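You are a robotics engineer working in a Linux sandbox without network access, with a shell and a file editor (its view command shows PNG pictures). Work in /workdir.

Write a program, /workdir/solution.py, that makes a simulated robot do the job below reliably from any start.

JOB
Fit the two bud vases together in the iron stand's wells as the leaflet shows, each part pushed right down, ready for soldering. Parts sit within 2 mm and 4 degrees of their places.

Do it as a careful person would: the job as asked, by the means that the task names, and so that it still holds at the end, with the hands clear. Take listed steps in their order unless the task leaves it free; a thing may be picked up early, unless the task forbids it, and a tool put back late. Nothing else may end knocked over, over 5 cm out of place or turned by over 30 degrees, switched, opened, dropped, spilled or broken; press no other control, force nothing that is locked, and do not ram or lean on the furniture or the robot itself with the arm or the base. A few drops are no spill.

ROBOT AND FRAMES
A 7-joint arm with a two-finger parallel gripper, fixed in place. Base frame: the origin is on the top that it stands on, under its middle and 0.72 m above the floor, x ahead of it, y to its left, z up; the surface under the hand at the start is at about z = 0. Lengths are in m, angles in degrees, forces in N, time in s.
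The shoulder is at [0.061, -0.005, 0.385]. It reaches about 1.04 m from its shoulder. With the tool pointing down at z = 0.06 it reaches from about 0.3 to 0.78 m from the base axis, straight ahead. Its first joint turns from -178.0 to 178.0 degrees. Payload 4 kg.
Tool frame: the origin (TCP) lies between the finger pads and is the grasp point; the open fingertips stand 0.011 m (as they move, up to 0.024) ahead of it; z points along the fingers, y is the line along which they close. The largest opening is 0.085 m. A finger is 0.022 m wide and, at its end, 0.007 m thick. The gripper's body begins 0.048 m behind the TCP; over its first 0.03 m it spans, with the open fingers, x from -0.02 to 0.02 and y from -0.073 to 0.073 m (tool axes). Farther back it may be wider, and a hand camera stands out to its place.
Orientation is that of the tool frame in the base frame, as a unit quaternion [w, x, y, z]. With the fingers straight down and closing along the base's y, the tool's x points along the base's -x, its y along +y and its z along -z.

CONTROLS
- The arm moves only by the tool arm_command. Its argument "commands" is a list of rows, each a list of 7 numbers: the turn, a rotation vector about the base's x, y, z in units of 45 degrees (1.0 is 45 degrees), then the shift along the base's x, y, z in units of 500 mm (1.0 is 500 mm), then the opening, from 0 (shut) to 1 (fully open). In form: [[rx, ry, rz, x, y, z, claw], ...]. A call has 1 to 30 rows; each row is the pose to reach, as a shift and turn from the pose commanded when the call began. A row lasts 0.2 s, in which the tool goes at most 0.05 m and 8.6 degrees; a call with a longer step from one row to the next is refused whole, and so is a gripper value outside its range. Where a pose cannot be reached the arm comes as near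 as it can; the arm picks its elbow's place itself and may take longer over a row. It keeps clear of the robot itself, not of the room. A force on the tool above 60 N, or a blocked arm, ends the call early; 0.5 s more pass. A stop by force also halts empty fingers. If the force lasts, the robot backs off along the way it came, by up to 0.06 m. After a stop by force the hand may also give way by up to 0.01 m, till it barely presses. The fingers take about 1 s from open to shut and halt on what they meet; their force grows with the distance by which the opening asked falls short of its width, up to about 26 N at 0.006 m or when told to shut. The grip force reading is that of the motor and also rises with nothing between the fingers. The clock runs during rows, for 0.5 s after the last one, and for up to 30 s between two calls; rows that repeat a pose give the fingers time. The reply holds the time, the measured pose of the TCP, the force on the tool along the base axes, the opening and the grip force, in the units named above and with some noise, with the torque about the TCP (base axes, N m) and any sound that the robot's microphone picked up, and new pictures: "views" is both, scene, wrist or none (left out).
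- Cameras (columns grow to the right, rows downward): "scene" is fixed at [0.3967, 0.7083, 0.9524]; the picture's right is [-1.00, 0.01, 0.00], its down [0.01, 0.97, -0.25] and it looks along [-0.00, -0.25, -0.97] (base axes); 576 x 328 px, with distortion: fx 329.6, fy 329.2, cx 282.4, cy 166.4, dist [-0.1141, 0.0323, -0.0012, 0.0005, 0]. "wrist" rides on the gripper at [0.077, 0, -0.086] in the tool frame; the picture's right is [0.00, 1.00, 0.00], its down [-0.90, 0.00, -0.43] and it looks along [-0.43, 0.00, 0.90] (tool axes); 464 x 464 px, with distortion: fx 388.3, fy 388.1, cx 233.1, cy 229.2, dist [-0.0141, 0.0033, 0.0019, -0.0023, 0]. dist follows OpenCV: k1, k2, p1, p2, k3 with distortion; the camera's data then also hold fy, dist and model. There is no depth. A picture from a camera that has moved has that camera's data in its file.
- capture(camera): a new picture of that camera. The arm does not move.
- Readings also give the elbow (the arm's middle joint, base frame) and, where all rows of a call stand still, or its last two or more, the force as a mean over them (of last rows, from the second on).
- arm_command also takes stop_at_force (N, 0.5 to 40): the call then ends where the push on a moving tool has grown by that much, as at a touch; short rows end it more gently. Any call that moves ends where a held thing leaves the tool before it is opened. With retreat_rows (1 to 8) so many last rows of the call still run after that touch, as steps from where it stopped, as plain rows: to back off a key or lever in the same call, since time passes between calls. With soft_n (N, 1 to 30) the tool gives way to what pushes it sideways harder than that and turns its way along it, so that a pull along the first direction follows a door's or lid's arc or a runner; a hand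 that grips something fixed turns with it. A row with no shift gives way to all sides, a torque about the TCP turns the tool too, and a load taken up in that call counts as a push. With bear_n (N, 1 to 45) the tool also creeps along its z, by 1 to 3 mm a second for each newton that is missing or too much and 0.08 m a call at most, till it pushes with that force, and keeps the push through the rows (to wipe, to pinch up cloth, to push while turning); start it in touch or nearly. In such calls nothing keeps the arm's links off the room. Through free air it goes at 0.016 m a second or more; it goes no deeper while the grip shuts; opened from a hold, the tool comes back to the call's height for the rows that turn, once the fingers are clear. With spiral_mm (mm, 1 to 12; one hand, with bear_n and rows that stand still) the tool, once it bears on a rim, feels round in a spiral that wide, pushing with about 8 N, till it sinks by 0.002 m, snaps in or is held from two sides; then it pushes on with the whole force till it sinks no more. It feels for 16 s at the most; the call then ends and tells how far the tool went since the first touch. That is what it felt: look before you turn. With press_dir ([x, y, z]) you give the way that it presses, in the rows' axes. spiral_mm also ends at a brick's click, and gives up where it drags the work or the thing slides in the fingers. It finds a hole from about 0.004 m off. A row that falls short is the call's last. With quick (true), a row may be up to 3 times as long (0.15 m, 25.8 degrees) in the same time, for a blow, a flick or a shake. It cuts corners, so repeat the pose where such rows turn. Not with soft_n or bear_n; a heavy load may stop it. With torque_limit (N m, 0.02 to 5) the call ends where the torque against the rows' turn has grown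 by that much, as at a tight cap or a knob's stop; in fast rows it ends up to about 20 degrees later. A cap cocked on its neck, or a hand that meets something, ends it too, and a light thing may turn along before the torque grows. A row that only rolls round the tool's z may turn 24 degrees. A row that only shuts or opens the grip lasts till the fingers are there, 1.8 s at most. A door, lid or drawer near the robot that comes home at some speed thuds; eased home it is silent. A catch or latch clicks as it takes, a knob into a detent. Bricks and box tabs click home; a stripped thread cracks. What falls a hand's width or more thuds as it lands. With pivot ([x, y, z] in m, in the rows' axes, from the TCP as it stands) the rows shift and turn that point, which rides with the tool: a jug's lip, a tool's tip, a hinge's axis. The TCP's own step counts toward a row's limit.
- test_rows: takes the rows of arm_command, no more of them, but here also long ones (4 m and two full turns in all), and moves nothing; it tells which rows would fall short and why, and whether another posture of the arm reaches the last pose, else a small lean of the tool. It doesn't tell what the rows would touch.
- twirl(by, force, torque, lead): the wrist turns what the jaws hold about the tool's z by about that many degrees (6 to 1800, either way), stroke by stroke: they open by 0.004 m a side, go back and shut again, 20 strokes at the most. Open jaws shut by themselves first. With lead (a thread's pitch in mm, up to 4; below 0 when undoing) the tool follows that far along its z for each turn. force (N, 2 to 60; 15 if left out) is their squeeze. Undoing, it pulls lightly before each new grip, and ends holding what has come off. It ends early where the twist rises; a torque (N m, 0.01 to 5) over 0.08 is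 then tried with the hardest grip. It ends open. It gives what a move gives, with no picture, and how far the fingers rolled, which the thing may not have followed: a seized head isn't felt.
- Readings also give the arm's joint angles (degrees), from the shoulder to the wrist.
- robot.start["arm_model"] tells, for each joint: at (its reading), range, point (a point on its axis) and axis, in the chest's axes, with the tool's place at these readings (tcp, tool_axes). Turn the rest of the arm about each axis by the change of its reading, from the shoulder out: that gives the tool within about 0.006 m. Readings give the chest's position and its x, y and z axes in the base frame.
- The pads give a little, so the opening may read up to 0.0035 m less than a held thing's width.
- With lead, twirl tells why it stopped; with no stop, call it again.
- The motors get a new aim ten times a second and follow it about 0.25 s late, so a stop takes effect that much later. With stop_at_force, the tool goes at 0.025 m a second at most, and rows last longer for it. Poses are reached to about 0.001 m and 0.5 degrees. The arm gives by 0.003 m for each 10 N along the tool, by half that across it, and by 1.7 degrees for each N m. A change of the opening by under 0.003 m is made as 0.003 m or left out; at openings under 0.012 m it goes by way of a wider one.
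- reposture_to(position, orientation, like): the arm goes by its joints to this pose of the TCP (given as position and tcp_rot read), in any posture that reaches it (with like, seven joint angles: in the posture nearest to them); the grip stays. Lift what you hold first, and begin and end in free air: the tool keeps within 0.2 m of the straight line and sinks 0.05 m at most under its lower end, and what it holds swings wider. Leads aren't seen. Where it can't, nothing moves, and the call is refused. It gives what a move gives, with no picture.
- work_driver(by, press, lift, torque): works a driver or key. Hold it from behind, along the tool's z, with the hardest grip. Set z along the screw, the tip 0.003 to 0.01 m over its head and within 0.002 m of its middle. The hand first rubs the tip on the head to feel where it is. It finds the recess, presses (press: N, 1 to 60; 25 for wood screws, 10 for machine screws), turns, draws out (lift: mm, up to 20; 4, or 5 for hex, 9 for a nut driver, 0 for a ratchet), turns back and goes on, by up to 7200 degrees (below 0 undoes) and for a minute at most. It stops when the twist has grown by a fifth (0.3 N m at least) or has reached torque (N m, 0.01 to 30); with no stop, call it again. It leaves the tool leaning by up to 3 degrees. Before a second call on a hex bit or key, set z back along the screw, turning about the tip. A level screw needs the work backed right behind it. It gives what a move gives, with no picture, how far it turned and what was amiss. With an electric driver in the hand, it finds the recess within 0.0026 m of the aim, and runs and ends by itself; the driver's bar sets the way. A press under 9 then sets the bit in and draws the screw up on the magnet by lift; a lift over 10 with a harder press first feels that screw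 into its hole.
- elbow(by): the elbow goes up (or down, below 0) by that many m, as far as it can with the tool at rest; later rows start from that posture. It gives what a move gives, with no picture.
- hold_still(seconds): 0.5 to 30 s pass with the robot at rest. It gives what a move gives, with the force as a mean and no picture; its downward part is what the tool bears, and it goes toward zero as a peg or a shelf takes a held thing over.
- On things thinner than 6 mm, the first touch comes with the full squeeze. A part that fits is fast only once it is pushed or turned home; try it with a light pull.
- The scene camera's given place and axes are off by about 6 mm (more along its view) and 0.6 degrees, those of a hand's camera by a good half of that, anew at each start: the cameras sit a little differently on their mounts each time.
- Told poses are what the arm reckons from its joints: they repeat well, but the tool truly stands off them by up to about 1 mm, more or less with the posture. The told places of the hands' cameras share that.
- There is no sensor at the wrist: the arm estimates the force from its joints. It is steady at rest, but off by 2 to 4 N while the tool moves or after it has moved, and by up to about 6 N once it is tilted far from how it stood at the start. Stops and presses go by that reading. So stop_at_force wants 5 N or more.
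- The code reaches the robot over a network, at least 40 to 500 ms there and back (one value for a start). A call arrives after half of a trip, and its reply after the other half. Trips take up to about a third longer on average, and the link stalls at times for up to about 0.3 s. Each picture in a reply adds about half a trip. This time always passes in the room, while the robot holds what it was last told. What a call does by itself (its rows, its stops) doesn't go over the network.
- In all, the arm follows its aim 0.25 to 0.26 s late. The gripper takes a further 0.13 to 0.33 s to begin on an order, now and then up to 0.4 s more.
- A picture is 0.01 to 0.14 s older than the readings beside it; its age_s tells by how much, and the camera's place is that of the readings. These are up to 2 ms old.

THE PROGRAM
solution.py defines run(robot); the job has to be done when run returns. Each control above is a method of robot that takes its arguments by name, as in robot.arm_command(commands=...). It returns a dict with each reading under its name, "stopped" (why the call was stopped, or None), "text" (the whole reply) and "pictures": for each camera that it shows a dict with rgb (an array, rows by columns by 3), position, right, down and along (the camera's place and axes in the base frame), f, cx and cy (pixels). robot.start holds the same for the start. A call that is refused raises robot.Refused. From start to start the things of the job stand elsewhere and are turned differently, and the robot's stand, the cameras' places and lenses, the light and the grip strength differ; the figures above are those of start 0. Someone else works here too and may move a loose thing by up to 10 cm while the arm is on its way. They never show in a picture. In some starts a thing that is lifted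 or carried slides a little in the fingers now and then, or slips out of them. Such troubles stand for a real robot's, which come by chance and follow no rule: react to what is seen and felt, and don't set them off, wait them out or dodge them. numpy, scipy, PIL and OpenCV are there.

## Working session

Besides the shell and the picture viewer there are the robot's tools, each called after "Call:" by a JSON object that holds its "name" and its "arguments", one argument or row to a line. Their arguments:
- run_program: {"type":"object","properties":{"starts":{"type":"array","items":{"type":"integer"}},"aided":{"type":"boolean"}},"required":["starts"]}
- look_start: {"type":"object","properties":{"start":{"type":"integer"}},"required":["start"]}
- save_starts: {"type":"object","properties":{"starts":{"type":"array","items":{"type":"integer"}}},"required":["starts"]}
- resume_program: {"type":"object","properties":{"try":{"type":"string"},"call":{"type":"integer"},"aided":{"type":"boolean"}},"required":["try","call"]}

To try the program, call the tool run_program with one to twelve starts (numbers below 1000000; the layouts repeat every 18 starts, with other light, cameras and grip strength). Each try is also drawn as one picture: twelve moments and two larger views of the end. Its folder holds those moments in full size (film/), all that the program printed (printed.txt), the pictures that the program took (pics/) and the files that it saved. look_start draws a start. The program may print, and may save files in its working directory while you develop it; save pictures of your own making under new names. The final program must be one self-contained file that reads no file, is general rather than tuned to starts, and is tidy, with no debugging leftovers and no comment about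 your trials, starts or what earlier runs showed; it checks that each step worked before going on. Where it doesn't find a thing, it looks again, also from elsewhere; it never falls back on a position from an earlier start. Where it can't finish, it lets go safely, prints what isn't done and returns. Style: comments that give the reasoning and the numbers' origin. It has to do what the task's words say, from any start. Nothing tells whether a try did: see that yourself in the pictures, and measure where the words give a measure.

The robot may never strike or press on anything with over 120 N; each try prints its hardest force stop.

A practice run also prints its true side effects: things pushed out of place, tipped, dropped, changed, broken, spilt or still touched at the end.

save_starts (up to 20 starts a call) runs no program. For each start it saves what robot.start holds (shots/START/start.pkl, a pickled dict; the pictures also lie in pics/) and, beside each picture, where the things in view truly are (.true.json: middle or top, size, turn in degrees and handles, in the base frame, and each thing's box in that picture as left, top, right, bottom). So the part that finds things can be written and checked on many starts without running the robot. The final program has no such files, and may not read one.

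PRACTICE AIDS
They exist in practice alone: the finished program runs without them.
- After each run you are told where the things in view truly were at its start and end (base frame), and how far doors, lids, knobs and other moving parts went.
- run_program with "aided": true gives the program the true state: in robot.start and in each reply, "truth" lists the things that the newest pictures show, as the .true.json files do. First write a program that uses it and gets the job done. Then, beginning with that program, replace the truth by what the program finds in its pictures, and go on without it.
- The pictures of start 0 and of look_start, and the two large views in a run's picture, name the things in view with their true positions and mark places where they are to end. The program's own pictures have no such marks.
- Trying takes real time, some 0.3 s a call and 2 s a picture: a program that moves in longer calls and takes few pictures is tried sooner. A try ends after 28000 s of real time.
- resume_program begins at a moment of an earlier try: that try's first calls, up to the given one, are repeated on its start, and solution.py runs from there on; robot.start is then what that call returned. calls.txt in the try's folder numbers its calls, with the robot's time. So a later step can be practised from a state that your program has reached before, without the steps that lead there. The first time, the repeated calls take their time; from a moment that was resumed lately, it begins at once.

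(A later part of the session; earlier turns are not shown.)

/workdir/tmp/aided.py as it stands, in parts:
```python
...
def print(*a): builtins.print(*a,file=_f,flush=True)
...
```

Call:
{"name": "run_program", "arguments": {
  "starts": [0,1,3,4,5,6,7,8,9,10],
  "aided": true
}}

```text
start 0: the program ran to its end; ended at 572 s after 241 calls; force stops 0; side effects: none; picture: runs/007_start0/film.png
truly, at the start (base frame, m): vase foot middle [0.487, 0.446, 0.036], turned -149.0 degrees; vase foot middle [0.321, 0.618, 0.036], turned -115.0 degrees; brass bead middle [0.414, 0.472, 0.017], turned -48.0 degrees; brass bead middle [0.216, 0.583, 0.017], turned 135.0 degrees; engraved belly middle [0.445, 0.247, 0.055], turned 135.0 degrees; engraved belly middle [0.127, 0.566, 0.055], turned 135.0 degrees; vase shoulder middle [0.328, 0.338, 0.036], turned 5.0 degrees; vase shoulder middle [0.195, 0.471, 0.036], turned 97.0 degrees; brass bead middle [0.421, 0.378, 0.017], turned 135.0 degrees; brass bead middle [0.233, 0.534, 0.017], turned 166.0 degrees; vase neck middle [0.39, 0.508, 0.035], turned 49.0 degrees; vase neck middle [0.169, 0.607, 0.035], turned 28.0 degrees; flared mouth middle [0.548, 0.35, 0.026], turned 135.0 degrees; flared mouth middle [0.235, 0.648, 0.026], turned 20.0 degrees; hand brush middle [0.544, 0.085, 0.039], turned -129.0 degrees; water dish middle [0.705, 0.274, 0.028], turned 135.0 degrees
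truly, at the end (base frame, m): vase foot middle [0.369, 0.425, 0.052], turned -52.0 degrees; vase foot middle [0.305, 0.489, 0.052], turned 156.0 degrees; brass bead middle [0.305, 0.489, 0.178], turned -26.0 degrees; engraved belly middle [0.369, 0.426, 0.108], turned -135.0 degrees; engraved belly middle [0.305, 0.489, 0.108], turned 44.0 degrees; vase shoulder middle [0.37, 0.426, 0.168], turned -144.0 degrees; vase shoulder middle [0.305, 0.489, 0.168], turned 7.0 degrees; brass bead middle [0.37, 0.425, 0.178], turned 176.0 degrees; vase neck middle [0.37, 0.426, 0.205], turned 139.0 degrees; vase neck middle [0.305, 0.489, 0.205], turned -61.0 degrees; flared mouth middle [0.305, 0.489, 0.233], turned 45.0 degrees; flared mouth middle [0.37, 0.426, 0.233], turned 110.0 degrees; iron soldering stand middle [0.337, 0.457, 0.023], turned 135.0 degrees; vase parts board middle [0.336, 0.456, 0.01], turned 135.0 degrees; bud vase leaflet middle [0.19, 0.217, 0.133], turned 142.0 degrees

start 1: the program ran to its end; ended at 229 s after 116 calls; force stops 0; side effects: none; picture: runs/007_start1/film.png
truly, at the start (base frame, m): vase foot middle [0.49, 0.432, 0.036], turned 162.0 degrees; vase foot middle [0.239, 0.591, 0.036], turned 145.0 degrees; brass bead middle [0.463, 0.336, 0.017], turned 135.0 degrees; brass bead middle [0.303, 0.375, 0.017], turned 109.0 degrees; engraved belly middle [0.436, 0.502, 0.055], turned 55.0 degrees; engraved belly middle [0.231, 0.414, 0.055], turned 137.0 degrees; vase shoulder middle [0.363, 0.31, 0.036], turned 141.0 degrees; vase shoulder middle [0.166, 0.477, 0.036], turned -78.0 degrees; brass bead middle [0.451, 0.287, 0.017], turned 59.0 degrees; brass bead middle [0.126, 0.539, 0.017], turned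 -157.0 degrees; vase neck middle [0.437, 0.225, 0.035], turned 178.0 degrees; vase neck middle [0.35, 0.575, 0.035], turned -156.0 degrees; flared mouth middle [0.53, 0.356, 0.026], turned 125.0 degrees; flared mouth middle [0.258, 0.681, 0.026], turned 156.0 degrees; bud vase leaflet middle [0.161, 0.233, 0.133], turned 140.0 degrees; holding cord middle [-0.334, 0.558, 0.186]
truly, at the end (base frame, m): vase foot middle [0.367, 0.425, 0.052], turned -146.0 degrees; vase foot middle [0.304, 0.489, 0.052], turned 56.0 degrees; brass bead middle [0.304, 0.489, 0.061], turned 45.0 degrees; brass bead middle [0.367, 0.425, 0.061], turned -131.0 degrees; engraved belly middle [0.367, 0.425, 0.109], turned 145.0 degrees; engraved belly middle [0.309, 0.387, 0.034], turned 120.0 degrees; vase shoulder middle [0.363, 0.31, 0.036], turned 141.0 degrees; vase shoulder middle [0.166, 0.477, 0.036], turned -78.0 degrees; brass bead middle [0.451, 0.287, 0.017], turned 59.0 degrees; brass bead middle [0.126, 0.539, 0.017], turned -157.0 degrees; vase neck middle [0.437, 0.225, 0.035], turned 178.0 degrees; vase neck middle [0.35, 0.575, 0.035], turned -156.0 degrees; flared mouth middle [0.53, 0.356, 0.026], turned 125.0 degrees; flared mouth middle [0.258, 0.681, 0.026], turned 156.0 degrees; iron soldering stand middle [0.336, 0.456, 0.023], turned 135.0 degrees; vase parts board middle [0.336, 0.456, 0.01], turned 135.0 degrees

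start 3: the program ran to its end; ended at 488 s after 236 calls; force stops 0; side effects: none; picture: runs/007_start3/film.png
truly, at the start (base frame, m): vase foot middle [0.459, 0.484, 0.036], turned 39.0 degrees; vase foot middle [0.274, 0.621, 0.036], turned 35.0 degrees; brass bead middle [0.48, 0.398, 0.017], turned 90.0 degrees; brass bead middle [0.359, 0.584, 0.017], turned -15.0 degrees; engraved belly middle [0.48, 0.264, 0.055], turned 16.0 degrees; engraved belly middle [0.311, 0.373, 0.055], turned -130.0 degrees; vase shoulder middle [0.385, 0.308, 0.036], turned 135.0 degrees; vase shoulder middle [0.171, 0.465, 0.036], turned 52.0 degrees; brass bead middle [0.459, 0.35, 0.017], turned -69.0 degrees; brass bead middle [0.379, 0.533, 0.017], turned 122.0 degrees; vase neck middle [0.231, 0.417, 0.035], turned -178.0 degrees; vase neck middle [0.225, 0.499, 0.035], turned 169.0 degrees; flared mouth middle [0.548, 0.35, 0.026], turned 135.0 degrees; flared mouth middle [0.105, 0.583, 0.026], turned -35.0 degrees; bud vase leaflet middle [0.138, 0.254, 0.133], turned 129.0 degrees; iron soldering stand middle [0.336, 0.456, 0.023], turned 135.0 degrees
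truly, at the end (base frame, m): vase foot middle [0.369, 0.424, 0.052], turned 129.0 degrees; vase foot middle [0.305, 0.488, 0.052], turned -54.0 degrees; engraved belly middle [0.305, 0.488, 0.108], turned -73.0 degrees; engraved belly middle [0.369, 0.424, 0.108], turned 12.0 degrees; vase shoulder middle [0.369, 0.424, 0.168], turned -135.0 degrees; vase shoulder middle [0.306, 0.488, 0.168], turned -37.0 degrees; brass bead middle [0.305, 0.488, 0.178], turned -157.0 degrees; vase neck middle [0.369, 0.424, 0.205], turned -127.0 degrees; vase neck middle [0.306, 0.488, 0.205], turned -32.0 degrees; flared mouth middle [0.369, 0.425, 0.233], turned -135.0 degrees; flared mouth middle [0.306, 0.488, 0.233], turned -124.0 degrees; iron soldering stand middle [0.336, 0.456, 0.023], turned 135.0 degrees; vase parts board middle [0.336, 0.456, 0.01], turned 135.0 degrees; bud vase leaflet middle [0.138, 0.254, 0.133], turned 129.0 degrees

start 4: the program ran to its end; ended at 565 s after 250 calls; force stops 0; side effects: none; picture: runs/007_start4/film.png
truly, at the start (base frame, m): vase foot middle [0.293, 0.35, 0.036], turned -40.0 degrees; vase foot middle [0.31, 0.624, 0.036], turned -142.0 degrees; brass bead middle [0.252, 0.446, 0.017], turned -136.0 degrees; brass bead middle [0.384, 0.51, 0.017], turned 29.0 degrees; engraved belly middle [0.521, 0.422, 0.055], turned -52.0 degrees; engraved belly middle [0.103, 0.546, 0.055], turned 54.0 degrees; vase shoulder middle [0.441, 0.471, 0.036], turned 67.0 degrees; vase shoulder middle [0.203, 0.493, 0.036], turned 135.0 degrees; brass bead middle [0.495, 0.327, 0.017], turned 140.0 degrees; brass bead middle [0.214, 0.588, 0.017], turned 129.0 degrees; vase neck middle [0.402, 0.284,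 0.035], turned 27.0 degrees; vase neck middle [0.173, 0.626, 0.035], turned 135.0 degrees; flared mouth middle [0.562, 0.357, 0.026], turned 180.0 degrees; flared mouth middle [0.23, 0.668, 0.026], turned 135.0 degrees; hand brush middle [0.544, 0.085, 0.039], turned -129.0 degrees; water dish middle [0.705, 0.274, 0.028], turned 135.0 degrees
truly, at the end (base frame, m): vase foot middle [0.368, 0.425, 0.052], turned 136.0 degrees; vase foot middle [0.304, 0.489, 0.052], turned 128.0 degrees; engraved belly middle [0.305, 0.489, 0.108], turned -126.0 degrees; vase shoulder middle [0.368, 0.425, 0.168], turned 157.0 degrees; vase shoulder middle [0.305, 0.489, 0.168], turned 45.0 degrees; brass bead middle [0.305, 0.49, 0.178], turned 51.0 degrees; vase neck middle [0.367, 0.425, 0.205], turned 121.0 degrees; vase neck middle [0.305, 0.489, 0.205], turned 51.0 degrees; flared mouth middle [0.306, 0.489, 0.233], turned 89.0 degrees; flared mouth middle [0.367, 0.425, 0.233], turned -135.0 degrees; iron soldering stand middle [0.336, 0.456, 0.023], turned 135.0 degrees; vase parts board middle [0.336, 0.456, 0.01], turned 135.0 degrees; bud vase leaflet middle [0.169, 0.182, 0.133], turned 133.0 degrees

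start 5: the program ran to its end; ended at 190 s after 93 calls; force stops 0; side effects: none; picture: runs/007_start5/film.png
truly, at the start (base frame, m): vase foot middle [0.661, -0.072, 0.036], turned -94.0 degrees; vase foot middle [0.661, 0.241, 0.036], turned -55.0 degrees; brass bead middle [0.584, -0.027, 0.017], turned 46.0 degrees; brass bead middle [0.627, 0.113, 0.017], turned 171.0 degrees; engraved belly middle [0.658, -0.169, 0.055], turned 51.0 degrees; engraved belly middle [0.556, 0.298, 0.055], turned -79.0 degrees; vase shoulder middle [0.508, -0.041, 0.036], turned 2.0 degrees; vase shoulder middle [0.469, 0.243, 0.036], turned -150.0 degrees; brass bead middle [0.638, 0.163, 0.017], turned 139.0 degrees; brass bead middle [0.565, 0.2, 0.017], turned 90.0 degrees; vase neck middle [0.565, -0.15, 0.035], turned 90.0 degrees; vase neck middle [0.493, 0.145, 0.035], turned 149.0 degrees; flared mouth middle [0.67, 0.012, 0.026], turned -89.0 degrees; flared mouth middle [0.635, 0.31, 0.026], turned 90.0 degrees; iron soldering stand middle [0.56, 0.085, 0.023], turned 90.0 degrees; vase parts board middle [0.56, 0.085, 0.01], turned 90.0 degrees
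truly, at the end (base frame, m): vase foot middle [0.561, 0.13, 0.052], turned -143.0 degrees; vase foot middle [0.561, 0.04, 0.052], turned 37.0 degrees; brass bead middle [0.584, -0.027, 0.017], turned 46.0 degrees; brass bead middle [0.561, 0.04, 0.061], turned -89.0 degrees; engraved belly middle [0.658, -0.169, 0.055], turned 51.0 degrees; engraved belly middle [0.629, 0.264, 0.033], turned -124.0 degrees; vase shoulder middle [0.508, -0.041, 0.036], turned 2.0 degrees; vase shoulder middle [0.469, 0.243, 0.036], turned -150.0 degrees; brass bead middle [0.561, 0.129, 0.061], turned 48.0 degrees; brass bead middle [0.565, 0.2, 0.017], turned 90.0 degrees; vase neck middle [0.565, -0.15, 0.035], turned 90.0 degrees; vase neck middle [0.493, 0.145, 0.035], turned 149.0 degrees; flared mouth middle [0.67, 0.012, 0.026], turned -89.0 degrees; flared mouth middle [0.643, 0.322, 0.026], turned 87.0 degrees; iron soldering stand middle [0.56, 0.085, 0.023], turned 90.0 degrees; vase parts board middle [0.56, 0.085, 0.01], turned 90.0 degrees

start 6: the program ran to its end; ended at 634 s after 252 calls; force stops 0; side effects: none; picture: runs/007_start6/film.png
truly, at the start (base frame, m): vase foot middle [0.537, 0.34, 0.036], turned -42.0 degrees; vase foot middle [0.272, 0.626, 0.036], turned 149.0 degrees; brass bead middle [0.517, 0.258, 0.017], turned -134.0 degrees; brass bead middle [0.293, 0.366, 0.017], turned -8.0 degrees; engraved belly middle [0.474, 0.165, 0.055], turned -41.0 degrees; engraved belly middle [0.163, 0.53, 0.055], turned 135.0 degrees; vase shoulder middle [0.421, 0.272, 0.036], turned 135.0 degrees; vase shoulder middle [0.223, 0.47, 0.036], turned 135.0 degrees; brass bead middle [0.35, 0.572, 0.017], turned 23.0 degrees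; brass bead middle [0.31, 0.53, 0.017], turned 101.0 degrees; vase neck middle [0.334, 0.317, 0.035], turned -1.0 degrees; vase neck middle [0.187, 0.592, 0.035], turned -70.0 degrees; flared mouth middle [0.575, 0.275, 0.026], turned -30.0 degrees; flared mouth middle [0.424, 0.492, 0.026], turned -94.0 degrees; hand brush middle [0.58, 0.049, 0.039], turned -129.0 degrees; nail brush middle [0.396, -0.092, 0.017], turned 173.0 degrees
truly, at the end (base frame, m): vase foot middle [0.404, 0.39, 0.052], turned 55.0 degrees; vase foot middle [0.34, 0.453, 0.052], turned 60.0 degrees; brass bead middle [0.341, 0.454, 0.178], turned 146.0 degrees; engraved belly middle [0.341, 0.454, 0.108], turned -130.0 degrees; engraved belly middle [0.404, 0.39, 0.108], turned -134.0 degrees; vase shoulder middle [0.404, 0.39, 0.168], turned -135.0 degrees; vase shoulder middle [0.341, 0.454, 0.168], turned 54.0 degrees; brass bead middle [0.405, 0.39, 0.178], turned 117.0 degrees; vase neck middle [0.405, 0.39, 0.205], turned 140.0 degrees; vase neck middle [0.341, 0.453, 0.205], turned -165.0 degrees; flared mouth middle [0.341, 0.453, 0.233], turned -110.0 degrees; flared mouth middle [0.405, 0.39, 0.233], turned -4.0 degrees; iron soldering stand middle [0.372, 0.421, 0.023], turned 135.0 degrees; vase parts board middle [0.371, 0.421, 0.01], turned 135.0 degrees; bud vase leaflet middle [0.193, 0.2, 0.133], turned 129.0 degrees

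start 7: the program ran to its end; ended at 480 s after 237 calls; force stops 0; side effects: none; picture: runs/007_start7/film.png
truly, at the start (base frame, m): vase foot middle [0.465, 0.455, 0.036], turned -108.0 degrees; vase foot middle [0.252, 0.588, 0.036], turned -20.0 degrees; brass bead middle [0.39, 0.296, 0.017], turned -162.0 degrees; brass bead middle [0.17, 0.581, 0.017], turned 49.0 degrees; engraved belly middle [0.457, 0.226, 0.055], turned -39.0 degrees; engraved belly middle [0.144, 0.502, 0.055], turned -19.0 degrees; vase shoulder middle [0.572, 0.363, 0.036], turned 176.0 degrees; vase shoulder middle [0.223, 0.434, 0.036], turned 6.0 degrees; brass bead middle [0.397, 0.361, 0.017], turned -25.0 degrees; brass bead middle [0.334, 0.316, 0.017], turned -31.0 degrees; vase neck middle [0.521, 0.282, 0.035], turned 123.0 degrees; vase neck middle [0.374, 0.559, 0.035], turned 154.0 degrees; flared mouth middle [0.299, 0.364, 0.026], turned -121.0 degrees; flared mouth middle [0.23, 0.668, 0.026], turned 135.0 degrees; hand brush middle [0.544, 0.085, 0.039], turned -129.0 degrees; bud vase leaflet middle [0.184, 0.195, 0.133], turned 131.0 degrees
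truly, at the end (base frame, m): vase foot middle [0.368, 0.425, 0.052], turned -19.0 degrees; vase foot middle [0.304, 0.488, 0.052], turned -110.0 degrees; brass bead middle [0.304, 0.487, 0.178], turned -40.0 degrees; engraved belly middle [0.304, 0.488, 0.108], turned -79.0 degrees; vase shoulder middle [0.304, 0.487, 0.168], turned 86.0 degrees; vase shoulder middle [0.367, 0.425, 0.168], turned 66.0 degrees; vase neck middle [0.304, 0.487, 0.205], turned 33.0 degrees; vase neck middle [0.367, 0.425, 0.205], turned -116.0 degrees; flared mouth middle [0.367, 0.425, 0.233], turned 99.0 degrees; flared mouth middle [0.304, 0.487, 0.233], turned 45.0 degrees; iron soldering stand middle [0.336, 0.456, 0.023], turned 135.0 degrees; vase parts board middle [0.336, 0.456, 0.01], turned 135.0 degrees; bud vase leaflet middle [0.184, 0.195, 0.133], turned 131.0 degrees

start 8: the program ran to its end; ended at 550 s after 239 calls; force stops 0; side effects: none; picture: runs/007_start8/film.png
truly, at the start (base frame, m): vase foot middle [0.477, 0.395, 0.036], turned -173.0 degrees; vase foot middle [0.25, 0.551, 0.036], turned -50.0 degrees; brass bead middle [0.374, 0.333, 0.017], turned -119.0 degrees; brass bead middle [0.38, 0.484, 0.017], turned 171.0 degrees; engraved belly middle [0.41, 0.212, 0.055], turned 135.0 degrees; engraved belly middle [0.32, 0.51, 0.055], turned -43.0 degrees; vase shoulder middle [0.35, 0.272, 0.036], turned 135.0 degrees; vase shoulder middle [0.083, 0.533, 0.036], turned -28.0 degrees; brass bead middle [0.475, 0.277, 0.017], turned 20.0 degrees; brass bead middle [0.231, 0.368, 0.017], turned 155.0 degrees; vase neck middle [0.303, 0.334, 0.035], turned 59.0 degrees; vase neck middle [0.191, 0.526, 0.035], turned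 -130.0 degrees; flared mouth middle [0.513, 0.315, 0.026], turned 135.0 degrees; flared mouth middle [0.153, 0.477, 0.026], turned 162.0 degrees; bud vase leaflet middle [0.158, 0.204, 0.133], turned 138.0 degrees; iron soldering stand middle [0.301, 0.421, 0.023], turned 135.0 degrees
truly, at the end (base frame, m): vase foot middle [0.27, 0.453, 0.052], turned 97.0 degrees; vase foot middle [0.333, 0.389, 0.052], turned 80.0 degrees; brass bead middle [0.333, 0.389, 0.178], turned 51.0 degrees; engraved belly middle [0.269, 0.453, 0.108], turned 45.0 degrees; engraved belly middle [0.333, 0.39, 0.108], turned 47.0 degrees; vase shoulder middle [0.333, 0.389, 0.168], turned -135.0 degrees; vase shoulder middle [0.269, 0.452, 0.168], turned -118.0 degrees; brass bead middle [0.27, 0.453, 0.178], turned -65.0 degrees; vase neck middle [0.333, 0.389, 0.205], turned -81.0 degrees; vase neck middle [0.269, 0.452, 0.205], turned 170.0 degrees; flared mouth middle [0.269, 0.452, 0.233], turned 44.0 degrees; flared mouth middle [0.333, 0.389, 0.233], turned -108.0 degrees; iron soldering stand middle [0.301, 0.421, 0.023], turned 135.0 degrees; vase parts board middle [0.301, 0.421, 0.01], turned 135.0 degrees; bud vase leaflet middle [0.158, 0.204, 0.133], turned 138.0 degrees

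start 9: the program ran to its end; ended at 510 s after 244 calls; force stops 0; side effects: none; picture: runs/007_start9/film.png
truly, at the start (base frame, m): vase foot middle [0.606, 0.061, 0.036], turned -33.0 degrees; vase foot middle [0.585, 0.27, 0.036], turned 90.0 degrees; brass bead middle [0.422, 0.083, 0.017], turned -56.0 degrees; brass bead middle [0.424, 0.345, 0.017], turned -91.0 degrees; engraved belly middle [0.401, -0.083, 0.055], turned 43.0 degrees; engraved belly middle [0.49, 0.371, 0.055], turned -169.0 degrees; vase shoulder middle [0.502, 0.003, 0.036], turned 60.0 degrees; vase shoulder middle [0.418, 0.27, 0.036], turned -134.0 degrees; brass bead middle [0.42, 0.192, 0.017], turned -98.0 degrees; brass bead middle [0.518, 0.282, 0.017], turned -13.0 degrees; vase neck middle [0.575, -0.039, 0.035], turned -143.0 degrees; vase neck middle [0.607, 0.203, 0.035], turned 92.0 degrees; flared mouth middle [0.553, -0.121, 0.026], turned 117.0 degrees; flared mouth middle [0.585, 0.36, 0.026], turned 90.0 degrees; hand brush middle [0.395, -0.275, 0.039], turned -174.0 degrees; water dish middle [0.642, -0.255, 0.028], turned 90.0 degrees
truly, at the end (base frame, m): vase foot middle [0.511, 0.09, 0.052], turned 56.0 degrees; vase foot middle [0.511, 0.18, 0.052], turned 0.0 degrees; brass bead middle [0.512, 0.18, 0.178], turned 178.0 degrees; engraved belly middle [0.511, 0.18, 0.108], turned -47.0 degrees; engraved belly middle [0.511, 0.09, 0.108], turned -82.0 degrees; vase shoulder middle [0.512, 0.09, 0.168], turned -144.0 degrees; vase shoulder middle [0.511, 0.18, 0.168], turned 66.0 degrees; brass bead middle [0.512, 0.091, 0.178], turned 117.0 degrees; vase neck middle [0.512, 0.18, 0.205], turned 127.0 degrees; vase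 neck middle [0.512, 0.09, 0.205], turned -178.0 degrees; flared mouth middle [0.512, 0.18, 0.233], turned 27.0 degrees; flared mouth middle [0.512, 0.091, 0.233], turned -180.0 degrees; iron soldering stand middle [0.51, 0.135, 0.023], turned 90.0 degrees; vase parts board middle [0.51, 0.135, 0.01], turned 90.0 degrees; bud vase leaflet middle [0.235, 0.155, 0.133], turned 91.0 degrees

start 10: the program ran to its end; ended at 576 s after 236 calls; force stops 0; side effects: none; picture: runs/007_start10/film.png
truly, at the start (base frame, m): vase foot middle [0.595, 0.073, 0.036], turned 74.0 degrees; vase foot middle [0.61, 0.32, 0.036], turned -10.0 degrees; brass bead middle [0.617, -0.121, 0.017], turned -162.0 degrees; brass bead middle [0.498, 0.302, 0.017], turned 155.0 degrees; engraved belly middle [0.44, -0.09, 0.055], turned 90.0 degrees; engraved belly middle [0.434, 0.391, 0.055], turned 176.0 degrees; vase shoulder middle [0.529, -0.068, 0.036], turned 21.0 degrees; vase shoulder middle [0.44, 0.275, 0.036], turned 90.0 degrees; brass bead middle [0.549, 0.004, 0.017], turned -39.0 degrees; brass bead middle [0.445, 0.196, 0.017], turned -5.0 degrees; vase neck middle [0.62, 0.005, 0.035], turned 156.0 degrees; vase neck middle [0.532, 0.362, 0.035], turned -134.0 degrees; flared mouth middle [0.6, 0.143, 0.026], turned -175.0 degrees; flared mouth middle [0.609, 0.394, 0.026], turned 163.0 degrees; hand brush middle [0.395, -0.275, 0.039], turned -174.0 degrees; water dish middle [0.642, -0.255, 0.028], turned 90.0 degrees
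truly, at the end (base frame, m): vase foot middle [0.511, 0.09, 0.052], turned 164.0 degrees; vase foot middle [0.511, 0.18, 0.052], turned -99.0 degrees; brass bead middle [0.512, 0.18, 0.178], turned 107.0 degrees; brass bead middle [0.511, 0.09, 0.178], turned -126.0 degrees; engraved belly middle [0.511, 0.09, 0.108], turned 180.0 degrees; engraved belly middle [0.511, 0.18, 0.108], turned 34.0 degrees; vase shoulder middle [0.511, 0.18, 0.168], turned -69.0 degrees; vase shoulder middle [0.511, 0.09, 0.168], turned -180.0 degrees; vase neck middle [0.511, 0.09, 0.205], turned -114.0 degrees; vase neck middle [0.511, 0.18, 0.205], turned 136.0 degrees; flared mouth middle [0.511, 0.09, 0.233], turned -86.0 degrees; flared mouth middle [0.511, 0.18, 0.233], turned 74.0 degrees; iron soldering stand middle [0.51, 0.135, 0.023], turned 90.0 degrees; vase parts board middle [0.51, 0.135, 0.01], turned 90.0 degrees; bud vase leaflet middle [0.241, 0.118, 0.133], turned 96.0 degrees
```

```bash
cd /workdir; for s in 0 1 3 4 5 6 7 8 9 10; do echo "#### $s $(ls -la --time-style=full-iso runs/007_start$s/dbg.txt | awk '{print $7}')"; awk '/^==/{h=$0} /!|SPIRAL/{print h, $0}' runs/007_start$s/dbg.txt | sed 's/array//g; s/  */ /g; s/the commanded pose.*//' | cut -c1-190; done
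```

```text
#### 0 10:24:38.865848120
== foot -1 SPIRAL seat err -1.0 []
== foot -1 ! resync 80.0 [0.3654, 0.4277, 0.1681] [-2. 2.5 -3.6] None
== foot 1 ! INHAND 101.4 (([-0.2, -1.6, 0.4]), 0) 0.0127 None
#### 1 10:14:41.265826278
 ! resync 0.7 [0.0227, 0.4589, 0.3147] [ 0. -0.2 -55.3] stopped in row 1: the arm was blocked (arm near the robot's body); 
== foot -1 ! resync 36.3 [0.4874, 0.4319, 0.1748] [119.7 7.7 0.2] stopped in row 1: the held thing left the tool; 
== foot -1 ! INHAND 38.0 (([ 19.4, 121.3, 82.1]), 0) 0.0 None
== foot -1 ! LOST [0.49 0.432 0.012] [('foot', ([0.49 , 0.434, 0.012]), 0)]
== foot 1 ! INHAND 85.1 (([-0.3, -0.1, 2.7]), 0) 0.0127 None
== foot 1 ! INHAND 86.9 (([-0.2, 0.1, 3. ]), 0) 0.0127 None
== belly 1 ! MOVED at 0.045 []
== belly 1 ! resync 213.5 [0.3196, 0.3841, 0.081] [ 4.6 2.5 10.6] None
== belly 1 ! resync 214.7 [0.3143, 0.3816, 0.0909] [ -5.3 -2.5 -10.1] stopped in row 4: the held thing left the tool; 
== belly 1 ! INHAND 214.7 (([7.4, 7.9, 6.9]), 78) 0.0 stopped in row 4: the held thing left the tool; 
== belly 1 ! INHAND 225.4 (([88.7, 0.2, 68.6]), 0) 0.0 None
== belly 1 ! LOST [ 0.321 0.381 -0.01 ] [('belly', ([ 0.309, 0.387, -0.006]), 78)]
#### 3 10:23:09.377844849
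== belly -1 ! INHAND 172.6 (([-1.7, 0.3, 1. ]), 0) 0.0535 None
== neck 1 ! INHAND 406.1 (([ 1.4, -1.2, -0.6]), 0) 0.0199 None
#### 4 10:23:57.973846625
== foot -1 ! resync 44.1 [0.3124, 0.3695, 0.1747] [-55.3 -55.3 0.2] stopped in row 4: the held thing left the tool; 
== foot -1 ! INHAND 45.9 (([-83.5, -39.5, 81.8]), 0) 0.0 None
== foot -1 ! LOST [0.293 0.35 0.012] [('foot', ([0.3 , 0.361, 0.012]), 0)]
== foot 1 ! INHAND 105.4 (([ 1.3, 0.9, -0. ]), 0) 0.0128 None
== belly 1 ! INHAND 251.8 (([0.1, 0.4, 2. ]), 0) 0.0533 None
== belly 1 ! INHAND 253.9 (([0.6, 0.8, 2.9]), 0) 0.0533 None
== bead 1 ! INHAND 390.4 (([ 2.1, 0.5, -1.1]), 0) 0.0268 None
== bead 1 ! INHAND 399.1 (([ 2.6, 0.6, -0.5]), 0) 0.0268 None
== bead 1 ! INHAND 401.2 (([ 2. , 0.8, -1.1]), 0) 0.0268 None
== mouth 1 ! INHAND 549.9 (([ 1.3, -0.1, 1. ]), 0) 0.0428 None
#### 5 10:14:07.729825052
== foot -1 ! INHAND 46.0 (([-2. , 0.7, 0.4]), 0) 0.0129 None
== bead -1 ! INHAND 105.5 (([-1.6, 0.4, 0.3]), 1) 0.0267 None
== bead -1 ! resync 113.8 [0.5591, 0.0415, 0.0816] [ -0.2 1.7 -19.1] stopped in row 4: it sank and bears again, or is held from two sides; 
== bead -1 SPIRAL seat err 0.1 []
== bead 1 ! INHAND 138.8 (([-0.8, -1.3, -0.5]), 0) 0.0264 None
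== bead 1 ! INHAND 140.6 (([-0.9, -1.4, -0.1]), 0) 0.0264 None
== bead 1 ! resync 147.6 [0.5594, 0.1277, 0.0815] [ -1.9 -2. -19.3] stopped in row 4: it sank and bears again, or is held from two sides; 
== bead 1 SPIRAL seat err 0.0 []
== belly -1 ! MOVED at 0.045 []
== belly -1 ! resync 177.7 [0.6409, 0.249, 0.0769] [ 5.8 -1. 11. ] None
== belly -1 ! resync 179.0 [0.6348, 0.2499, 0.086] [ -6.1 0.9 -10.9] stopped in row 4: the held thing left the tool; 
== belly -1 ! INHAND 179.0 (([-10. , -8.5, 10.1]), 78) 0.0 stopped in row 4: the held thing left the tool; 
== belly -1 ! INHAND 186.1 (([-209. , 98.3, 122.5]), 0) 0.0 None
== belly -1 ! LOST [ 0.635 0.25 -0.012] [('belly', ([ 0.629, 0.264, -0.013]), 78)]
#### 6 10:26:05.685851293
== bead 1 ! INHAND 165.6 (([ 1.7, -0.1, 0. ]), 0) 0.0267 None
== belly -1 SPIRAL seat err -0.6 []
== belly -1 ! resync 236.7 [0.4037, 0.3919, 0.2299] [ 0.5 0.7 -3.9] None
== belly 1 ! INHAND 258.9 (([ 1.8, -0.6, -0.3]), 0) 0.0535 None
== belly 1 ! resync 269.2 [0.3395, 0.4551, 0.1437] [-1.7 2. -9.2] stopped in row 4: it sank and bears again, or is held from two sides; 
== belly 1 SPIRAL seat err -0.6 []
== shoulder -1 ! INHAND 297.0 (([0.7, 1.1, 1.1]), 0) 0.0127 None
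== shoulder -1 ! resync 299.0 [0.2229, 0.4705, 0.2189] [ -0. 0.4 -48.1] stopped in row 5: the held thing left the tool; 
== shoulder -1 ! INHAND 304.3 (([-95.5, -69.9, 198.7]), 0) 0.0 None
== shoulder -1 ! LOST [0.223 0.47 0.012] [('shoulder', ([0.22 , 0.471, 0.012]), 0)]
== bead -1 ! INHAND 399.0 (([ 0.4, 1.3, -0.8]), 0) 0.0265 None
== neck 1 ! INHAND 517.4 (([ 0.2, 1.6, 18.4]), 1) 0.0205 None
== neck 1 ! INHAND 525.1 (([ 0.4, 0.8, 18.6]), 1) 0.0205 None
== neck 1 ! resync 527.5 [0.3411, 0.4539, 0.2402] [0.5 1. 4.8] None
== neck 1 ! INHAND 527.5 (([ 0.4, 1.1, 17.8]), 0) 0.02 None
== neck 1 ! resync 529.2 [0.3406, 0.4529, 0.2487] [-0.5 -1. -4.5] None
== mouth 1 ! MOVED at 0.11 []
#### 7 10:22:13.345842801
#### 8 10:23:51.653846394
== neck 1 ! INHAND 453.8 (([ 0.1, -1. , 1.9]), 0) 0.0199 None
== neck 1 ! INHAND 456.0 (([-0.1, -0.5, 1.7]), 0) 0.0199 None
== mouth 1 ! INHAND 532.8 (([-0.1, 1.5, 1.9]), 6) 0.0437 None
== mouth 1 ! INHAND 534.9 (([-0.1, 1.7, 1.8]), 6) 0.0437 None
#### 9 10:23:51.549846391
== foot -1 ! MOVED at 0.045 []
== shoulder -1 SPIRAL seat err -1.4 []
== shoulder -1 ! resync 277.9 [0.5118, 0.0884, 0.2858] [-0.8 -0.9 -3.2] None
#### 10 10:24:22.013847504
```

```bash
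cd /workdir; cat > tmp/a.py <<'EOF'
import pickle,numpy as np
for s,name,t0,t1 in ((1,'engraved belly',183,208),(5,'engraved belly',153,172),(9,'vase foot',26,44),(6,'flared mouth',580,606)):
    L=pickle.load(open(f'runs/007_start{s}/log.pkl','rb'))
    print('start',s)
    for i,(t,l) in enumerate(L):
        if t0<l['time_s']<t1:
            b=[(x['centre'],x['tilt']) for x in l.get('truth',[]) if x['name']==name and x['centre'][2]<.07]
            print(' ',i+1,t,l['time_s'],l['position'],l['force'],b,[x for x in l['text'].split('\n') if x.split(':')[0] not in l], l.get('sound'))
L=pickle.load(open(f'runs/007_start1/log.pkl','rb'))
print(L[0][1]['text']); print(L[1][1]['joint angles'],L[1][1]['position'])
ks=set()
for s in (0,1,3,4,5,6,7,8,9,10):
    for t,l in pickle.load(open(f'runs/007_start{s}/log.pkl','rb')):
        for k in l:
            if k not in ks: ks.add(k); print(k, str(l[k])[:80] if s or l['time_s']>20 else '')
EOF
python3 tmp/a.py | cut -c1-220
```

```text
start 1
  95 None 184.8 [0.3677, 0.4245, 0.1446] [0.9, -2.7, -1.6] [([0.231, 0.414, 0.055], 0)] [] None
  96 None 186.3 [0.3679, 0.4248, 0.1445] [-0.8, -5.7, 5.8] [([0.231, 0.414, 0.055], 0)] [] None
  97 None 187.9 [0.3678, 0.4246, 0.1446] [0.4, -3.4, -1.3] [([0.231, 0.414, 0.055], 0)] [] None
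  98 None 189.7 [0.3673, 0.4249, 0.1447] [1.0, -2.5, -3.3] [([0.231, 0.414, 0.055], 0)] [] None
  99 None 191.0 [0.3673, 0.4249, 0.1947] [1.3, -2.0, -1.5] [([0.231, 0.414, 0.055], 0)] [] None
  100 belly done 192.4 [0.3671, 0.4247, 0.2338] [-1.8, -2.5, -1.2] [([0.231, 0.414, 0.055], 0)] [] None
  101 None 194.3 [0.2303, 0.4139, 0.2012] [1.1, -3.9, -2.2] [([0.231, 0.414, 0.055], 0)] [] None
  102 belly look 195.5 [0.2308, 0.4142, 0.1996] [0.4, -4.7, -1.3] [([0.231, 0.414, 0.055], 0)] [] None
  103 belly look 197.5 [0.2308, 0.4137, 0.1351] [0.1, -3.7, -3.1] [([0.321, 0.381, 0.034], 78)] [] None
  104 None 199.1 [0.2309, 0.414, 0.2504] [0.6, -3.2, -1.6] [([0.321, 0.381, 0.034], 78)] [] None
  105 resurvey 201.5 [0.3646, 0.4841, 0.3601] [0.9, -3.5, -3.1] [([0.321, 0.381, 0.034], 78)] [] None
  106 None 206.0 [0.3146, 0.3819, 0.2012] [-0.5, -1.2, -1.5] [([0.321, 0.381, 0.034], 78)] [] None
  107 belly look 207.2 [0.315, 0.3819, 0.1804] [-3.1, -1.2, -2.0] [([0.321, 0.381, 0.034], 78)] [] None
start 5
  76 None 153.9 [0.5596, 0.1284, 0.1315] [1.8, -0.2, -1.8] [([0.658, -0.169, 0.055], 0), ([0.556, 0.298, 0.055], 0)] [] None
  77 bead done 155.3 [0.56, 0.128, 0.1713] [-0.4, 0.8, 0.1] [([0.658, -0.169, 0.055], 0), ([0.556, 0.298, 0.055], 0)] [] None
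  78 None 156.3 [0.5594, 0.1282, 0.2003] [0.2, -1.4, -0.7] [([0.658, -0.169, 0.055], 0), ([0.556, 0.298, 0.055], 0)] [] None
  79 None 159.4 [0.5559, 0.2983, 0.1999] [0.0, -2.2, -0.1] [([0.658, -0.169, 0.055], 0), ([0.556, 0.298, 0.055], 0)] [] None
  80 belly look 161.2 [0.5557, 0.2981, 0.2003] [0.4, 0.0, -0.8] [([0.658, -0.169, 0.055], 0), ([0.556, 0.298, 0.055], 0)] [] None
  81 belly look 163.2 [0.5562, 0.2975, 0.1344] [1.1, 0.7, 0.7] [([0.658, -0.169, 0.055], 0), ([0.635, 0.25, 0.034], 78)] [] None
  82 None 164.9 [0.5566, 0.298, 0.2508] [0.5, -0.7, -0.1] [([0.658, -0.169, 0.055], 0), ([0.635, 0.25, 0.034], 78)] [] None
  83 resurvey 167.0 [0.5998, 0.0853, 0.3603] [0.0, 0.5, -0.9] [([0.658, -0.169, 0.055], 0), ([0.635, 0.25, 0.034], 78)] [] None
  84 None 169.4 [0.6351, 0.2509, 0.1749] [-1.1, -1.3, 0.2] [([0.658, -0.169, 0.055], 0), ([0.635, 0.25, 0.034], 78)] [] None
  85 belly look 171.2 [0.6351, 0.2502, 0.1758] [-0.5, -0.5, -0.4] [([0.658, -0.169, 0.055], 0), ([0.635, 0.25, 0.034], 78)] [] None
start 9
  8 cal 26.4 [0.5104, 0.135, 0.1705] [-1.3, -0.3, -0.6] [([0.606, 0.061, 0.036], 0), ([0.585, 0.27, 0.036], 0)] [] None
  9 None 27.3 [0.5099, 0.1351, 0.176] [-0.6, -0.9, -1.7] [([0.606, 0.061, 0.036], 0), ([0.585, 0.27, 0.036], 0)] [] None
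  10 None 30.9 [0.6062, 0.0616, 0.1768] [-1.6, 1.0, 0.0] [([0.606, 0.061, 0.036], 0), ([0.585, 0.27, 0.036], 0)] [] None
  11 foot look 33.0 [0.6059, 0.0611, 0.1765] [-1.4, 0.9, 0.3] [([0.606, 0.061, 0.036], 0), ([0.585, 0.27, 0.036], 0)] [] None
  12 foot look 35.1 [0.6061, 0.061, 0.1112] [0.0, -1.1, 0.9] [([0.582, 0.11, 0.036], 0), ([0.585, 0.27, 0.036], 0)] [] None
  13 None 36.8 [0.606, 0.0608, 0.2504] [-0.8, -0.2, -0.6] [([0.582, 0.11, 0.036], 0), ([0.585, 0.27, 0.036], 0)] [] None
  14 resurvey 38.6 [0.5499, 0.1347, 0.3599] [-1.0, -1.2, -1.1] [([0.582, 0.11, 0.036], 0), ([0.585, 0.27, 0.036], 0)] [] None
  15 None 40.7 [0.5819, 0.1103, 0.1753] [0.4, -0.2, 0.7] [([0.582, 0.11, 0.036], 0), ([0.585, 0.27, 0.036], 0)] [] None
  16 foot look 43.0 [0.5819, 0.1103, 0.1758] [0.5, -0.7, 0.8] [([0.582, 0.11, 0.036], 0), ([0.585, 0.27, 0.036], 0)] [] None
start 6
  230 None 581.1 [0.4055, 0.3902, 0.2569] [-0.6, -0.1, 0.8] [([0.503, 0.335, 0.026], 0)] [] None
  231 None 582.9 [0.4053, 0.3903, 0.3076] [-0.6, -0.5, -0.4] [([0.503, 0.335, 0.026], 0)] [] None
  232 mouth done 584.7 [0.4053, 0.3898, 0.3473] [0.0, -0.1, -2.7] [([0.503, 0.335, 0.026], 0)] [] None
  233 None 588.5 [0.5751, 0.2745, 0.2972] [-0.5, -0.7, -1.1] [([0.503, 0.335, 0.026], 0)] [] None
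  234 mouth look 590.7 [0.5747, 0.2748, 0.1592] [0.1, -0.9, -1.0] [([0.503, 0.335, 0.026], 0)] [] None
  235 None 592.7 [0.5751, 0.2752, 0.2508] [0.1, 0.0, -1.0] [([0.503, 0.335, 0.026], 0)] [] None
  236 resurvey 595.4 [0.3986, 0.4492, 0.36] [1.1, -0.9, -1.0] [([0.503, 0.335, 0.026], 0)] [] None
  237 None 598.0 [0.5037, 0.3349, 0.2966] [-0.4, 0.0, -0.5] [([0.503, 0.335, 0.026], 0)] [] None
  238 mouth look 600.1 [0.5026, 0.3351, 0.1598] [0.0, 1.8, -1.7] [([0.503, 0.335, 0.026], 0)] [] None
  239 mouth look 602.7 [0.5029, 0.3353, 0.0947] [0.8, -0.3, -0.9] [([0.503, 0.335, 0.026], 0)] [] None
  240 mouth look 605.1 [0.5034, 0.3351, 0.0495] [0.5, -0.1, -0.9] [([0.503, 0.335, 0.026], 0)] [] None
time_s: 0.7
position: [0.0227, 0.4589, 0.3147]
tcp_rot: [0.0, 0.001, 1.0, 0.0]
force: [-1.6, -2.1, -2.1]
wrist_torque: [0.22, -0.07, 0.19]
width: 0.0853
grasp_force: 0.0
joint angles: [89.6, 25.6, -7.2, 91.2, 3.5, 63.4, 82.3]
elbow: [0.0671, 0.1811, 0.765]
joints allow a turn about the tool's z of: [0.0, -150.0]
chest position: [0.0, -0.0001, 0.3847]
chest axes: [[1.0, 0.0, 0.0], [0.0, 1.0, 0.0], [0.0, 0.0, 1.0]]
stops so far: 1
stopped in row 1: the arm was blocked (arm near the robot's body); the commanded pose is now the measured one
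[69.7, 38.8, 27.4, 67.8, -17.2, 77.3, 0.9] [0.3742, 0.4641, 0.3302]
stopped 
text 
time_s 
position 
tcp_rot 
force 
wrist_torque 
width 
grasp_force 
joint angles 
elbow 
joints allow a turn about the tool's z of 
chest position 
chest axes 
truth 
pictures 
mean force 
stopped in row 7 the force on the tool changed by as much as was asked; the commanded pose now li
the tool went since the first touch [-0.0002, 0.0007, -0.001]
stopped in row 10 the force on the tool changed by as much as was asked; the commanded pose now li
stopped in row 19 the force on the tool changed by as much as was asked; the commanded pose now li
stopped in row 20 the force on the tool changed by as much as was asked; the commanded pose now li
stopped in row 13 the force on the tool changed by as much as was asked; the commanded pose now li
stopped in row 11 the force on the tool changed by as much as was asked; the commanded pose now li
stopped in row 12 the force on the tool changed by as much as was asked; the commanded pose now li
stops so far 1
stopped in row 1 the arm was blocked (arm near the robot's body); the commanded pose is now the m
heard thud
stopped in row 4 the held thing left the tool; the commanded pose is now the measured one
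stopped in row 18 the force on the tool changed by as much as was asked; the commanded pose now li
stopped in row 6 the force on the tool changed by as much as was asked; the commanded pose now li
stopped in row 5 the held thing left the tool; the commanded pose is now the measured one
stopped in row 9 the force on the tool changed by as much as was asked; the commanded pose now li
stopped in row 17 the force on the tool changed by as much as was asked; the commanded pose now li
stopped in row 8 the force on the tool changed by as much as was asked; the commanded pose now li
```

```bash
cd /workdir; cat > solution.py <<'EOF'
import numpy as np
def run(robot):
    for k in range(9):
        L=robot.arm_command(commands=[[0,0,0,0,0,-0.008/0.5,0.85]])
        print(L['time_s'],L['position'],L['force'],[(x['centre'],x['tilt']) for x in L['truth'] if x['name']=='engraved belly' and x['centre'][1]>0],L.get('heard'))
    robot.capture(camera='scene')
EOF
```

```text
(no output)
```

Call:
{"name": "resume_program", "arguments": {
  "try": "007_start5",
  "call": 80,
  "aided": true
}}

```text
start 5: the program ran to its end; ended at 168 s after 10 calls; force stops 0; side effects: none; picture: runs/008_start5/film.png
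truly, at the start (base frame, m): vase foot middle [0.661, -0.072, 0.036], turned -94.0 degrees; vase foot middle [0.661, 0.241, 0.036], turned -55.0 degrees; brass bead middle [0.584, -0.027, 0.017], turned 46.0 degrees; brass bead middle [0.627, 0.113, 0.017], turned 171.0 degrees; engraved belly middle [0.658, -0.169, 0.055], turned 51.0 degrees; engraved belly middle [0.556, 0.298, 0.055], turned -79.0 degrees; vase shoulder middle [0.508, -0.041, 0.036], turned 2.0 degrees; vase shoulder middle [0.469, 0.243, 0.036], turned -150.0 degrees; brass bead middle [0.638, 0.163, 0.017], turned 139.0 degrees; brass bead middle [0.565, 0.2, 0.017], turned 90.0 degrees; vase neck middle [0.565, -0.15, 0.035], turned 90.0 degrees; vase neck middle [0.493, 0.145, 0.035], turned 149.0 degrees; flared mouth middle [0.67, 0.012, 0.026], turned -89.0 degrees; flared mouth middle [0.635, 0.31, 0.026], turned 90.0 degrees; iron soldering stand middle [0.56, 0.085, 0.023], turned 90.0 degrees; vase parts board middle [0.56, 0.085, 0.01], turned 90.0 degrees
truly, at the end (base frame, m): vase foot middle [0.561, 0.13, 0.052], turned -143.0 degrees; vase foot middle [0.561, 0.04, 0.052], turned 37.0 degrees; brass bead middle [0.584, -0.027, 0.017], turned 46.0 degrees; brass bead middle [0.561, 0.04, 0.061], turned -89.0 degrees; engraved belly middle [0.658, -0.169, 0.055], turned 51.0 degrees; engraved belly middle [0.635, 0.25, 0.034], turned -110.0 degrees; vase shoulder middle [0.508, -0.041, 0.036], turned 2.0 degrees; vase shoulder middle [0.469, 0.243, 0.036], turned -150.0 degrees; brass bead middle [0.561, 0.129, 0.061], turned 48.0 degrees; brass bead middle [0.565, 0.2, 0.017], turned 90.0 degrees; vase neck middle [0.565, -0.15, 0.035], turned 90.0 degrees; vase neck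 middle [0.493, 0.145, 0.035], turned 149.0 degrees; flared mouth middle [0.67, 0.012, 0.026], turned -89.0 degrees; flared mouth middle [0.635, 0.31, 0.026], turned 90.0 degrees; iron soldering stand middle [0.56, 0.085, 0.023], turned 90.0 degrees; vase parts board middle [0.56, 0.085, 0.01], turned 90.0 degrees
162.1 [0.5561, 0.2982, 0.1915] [0.3, 0.1, 2.6] [([0.556, 0.298, 0.055], 0)] None
162.8 [0.5562, 0.2983, 0.1838] [0.9, -0.2, 0.5] [([0.556, 0.298, 0.055], 0)] None
163.6 [0.5563, 0.2984, 0.1758] [0.4, -0.7, 1.4] [([0.556, 0.298, 0.055], 0)] None
164.4 [0.5561, 0.2982, 0.1682] [0.5, 0.1, 2.3] [([0.556, 0.298, 0.055], 0)] None
165.2 [0.5559, 0.2986, 0.1597] [-0.6, -0.4, 1.3] [([0.556, 0.298, 0.055], 0)] None
165.9 [0.5555, 0.298, 0.1521] [-0.2, 0.6, 0.1] [([0.58, 0.283, 0.056], 23)] None
166.7 [0.5555, 0.2978, 0.1435] [-0.6, 0.4, 1.0] [([0.635, 0.25, 0.034], 78)] None
167.5 [0.5561, 0.2983, 0.1357] [-0.2, 0.0, 0.4] [([0.635, 0.25, 0.034], 78)] None
168.3 [0.5561, 0.2983, 0.1283] [2.0, -0.3, 2.3] [([0.635, 0.25, 0.034], 78)] None
```

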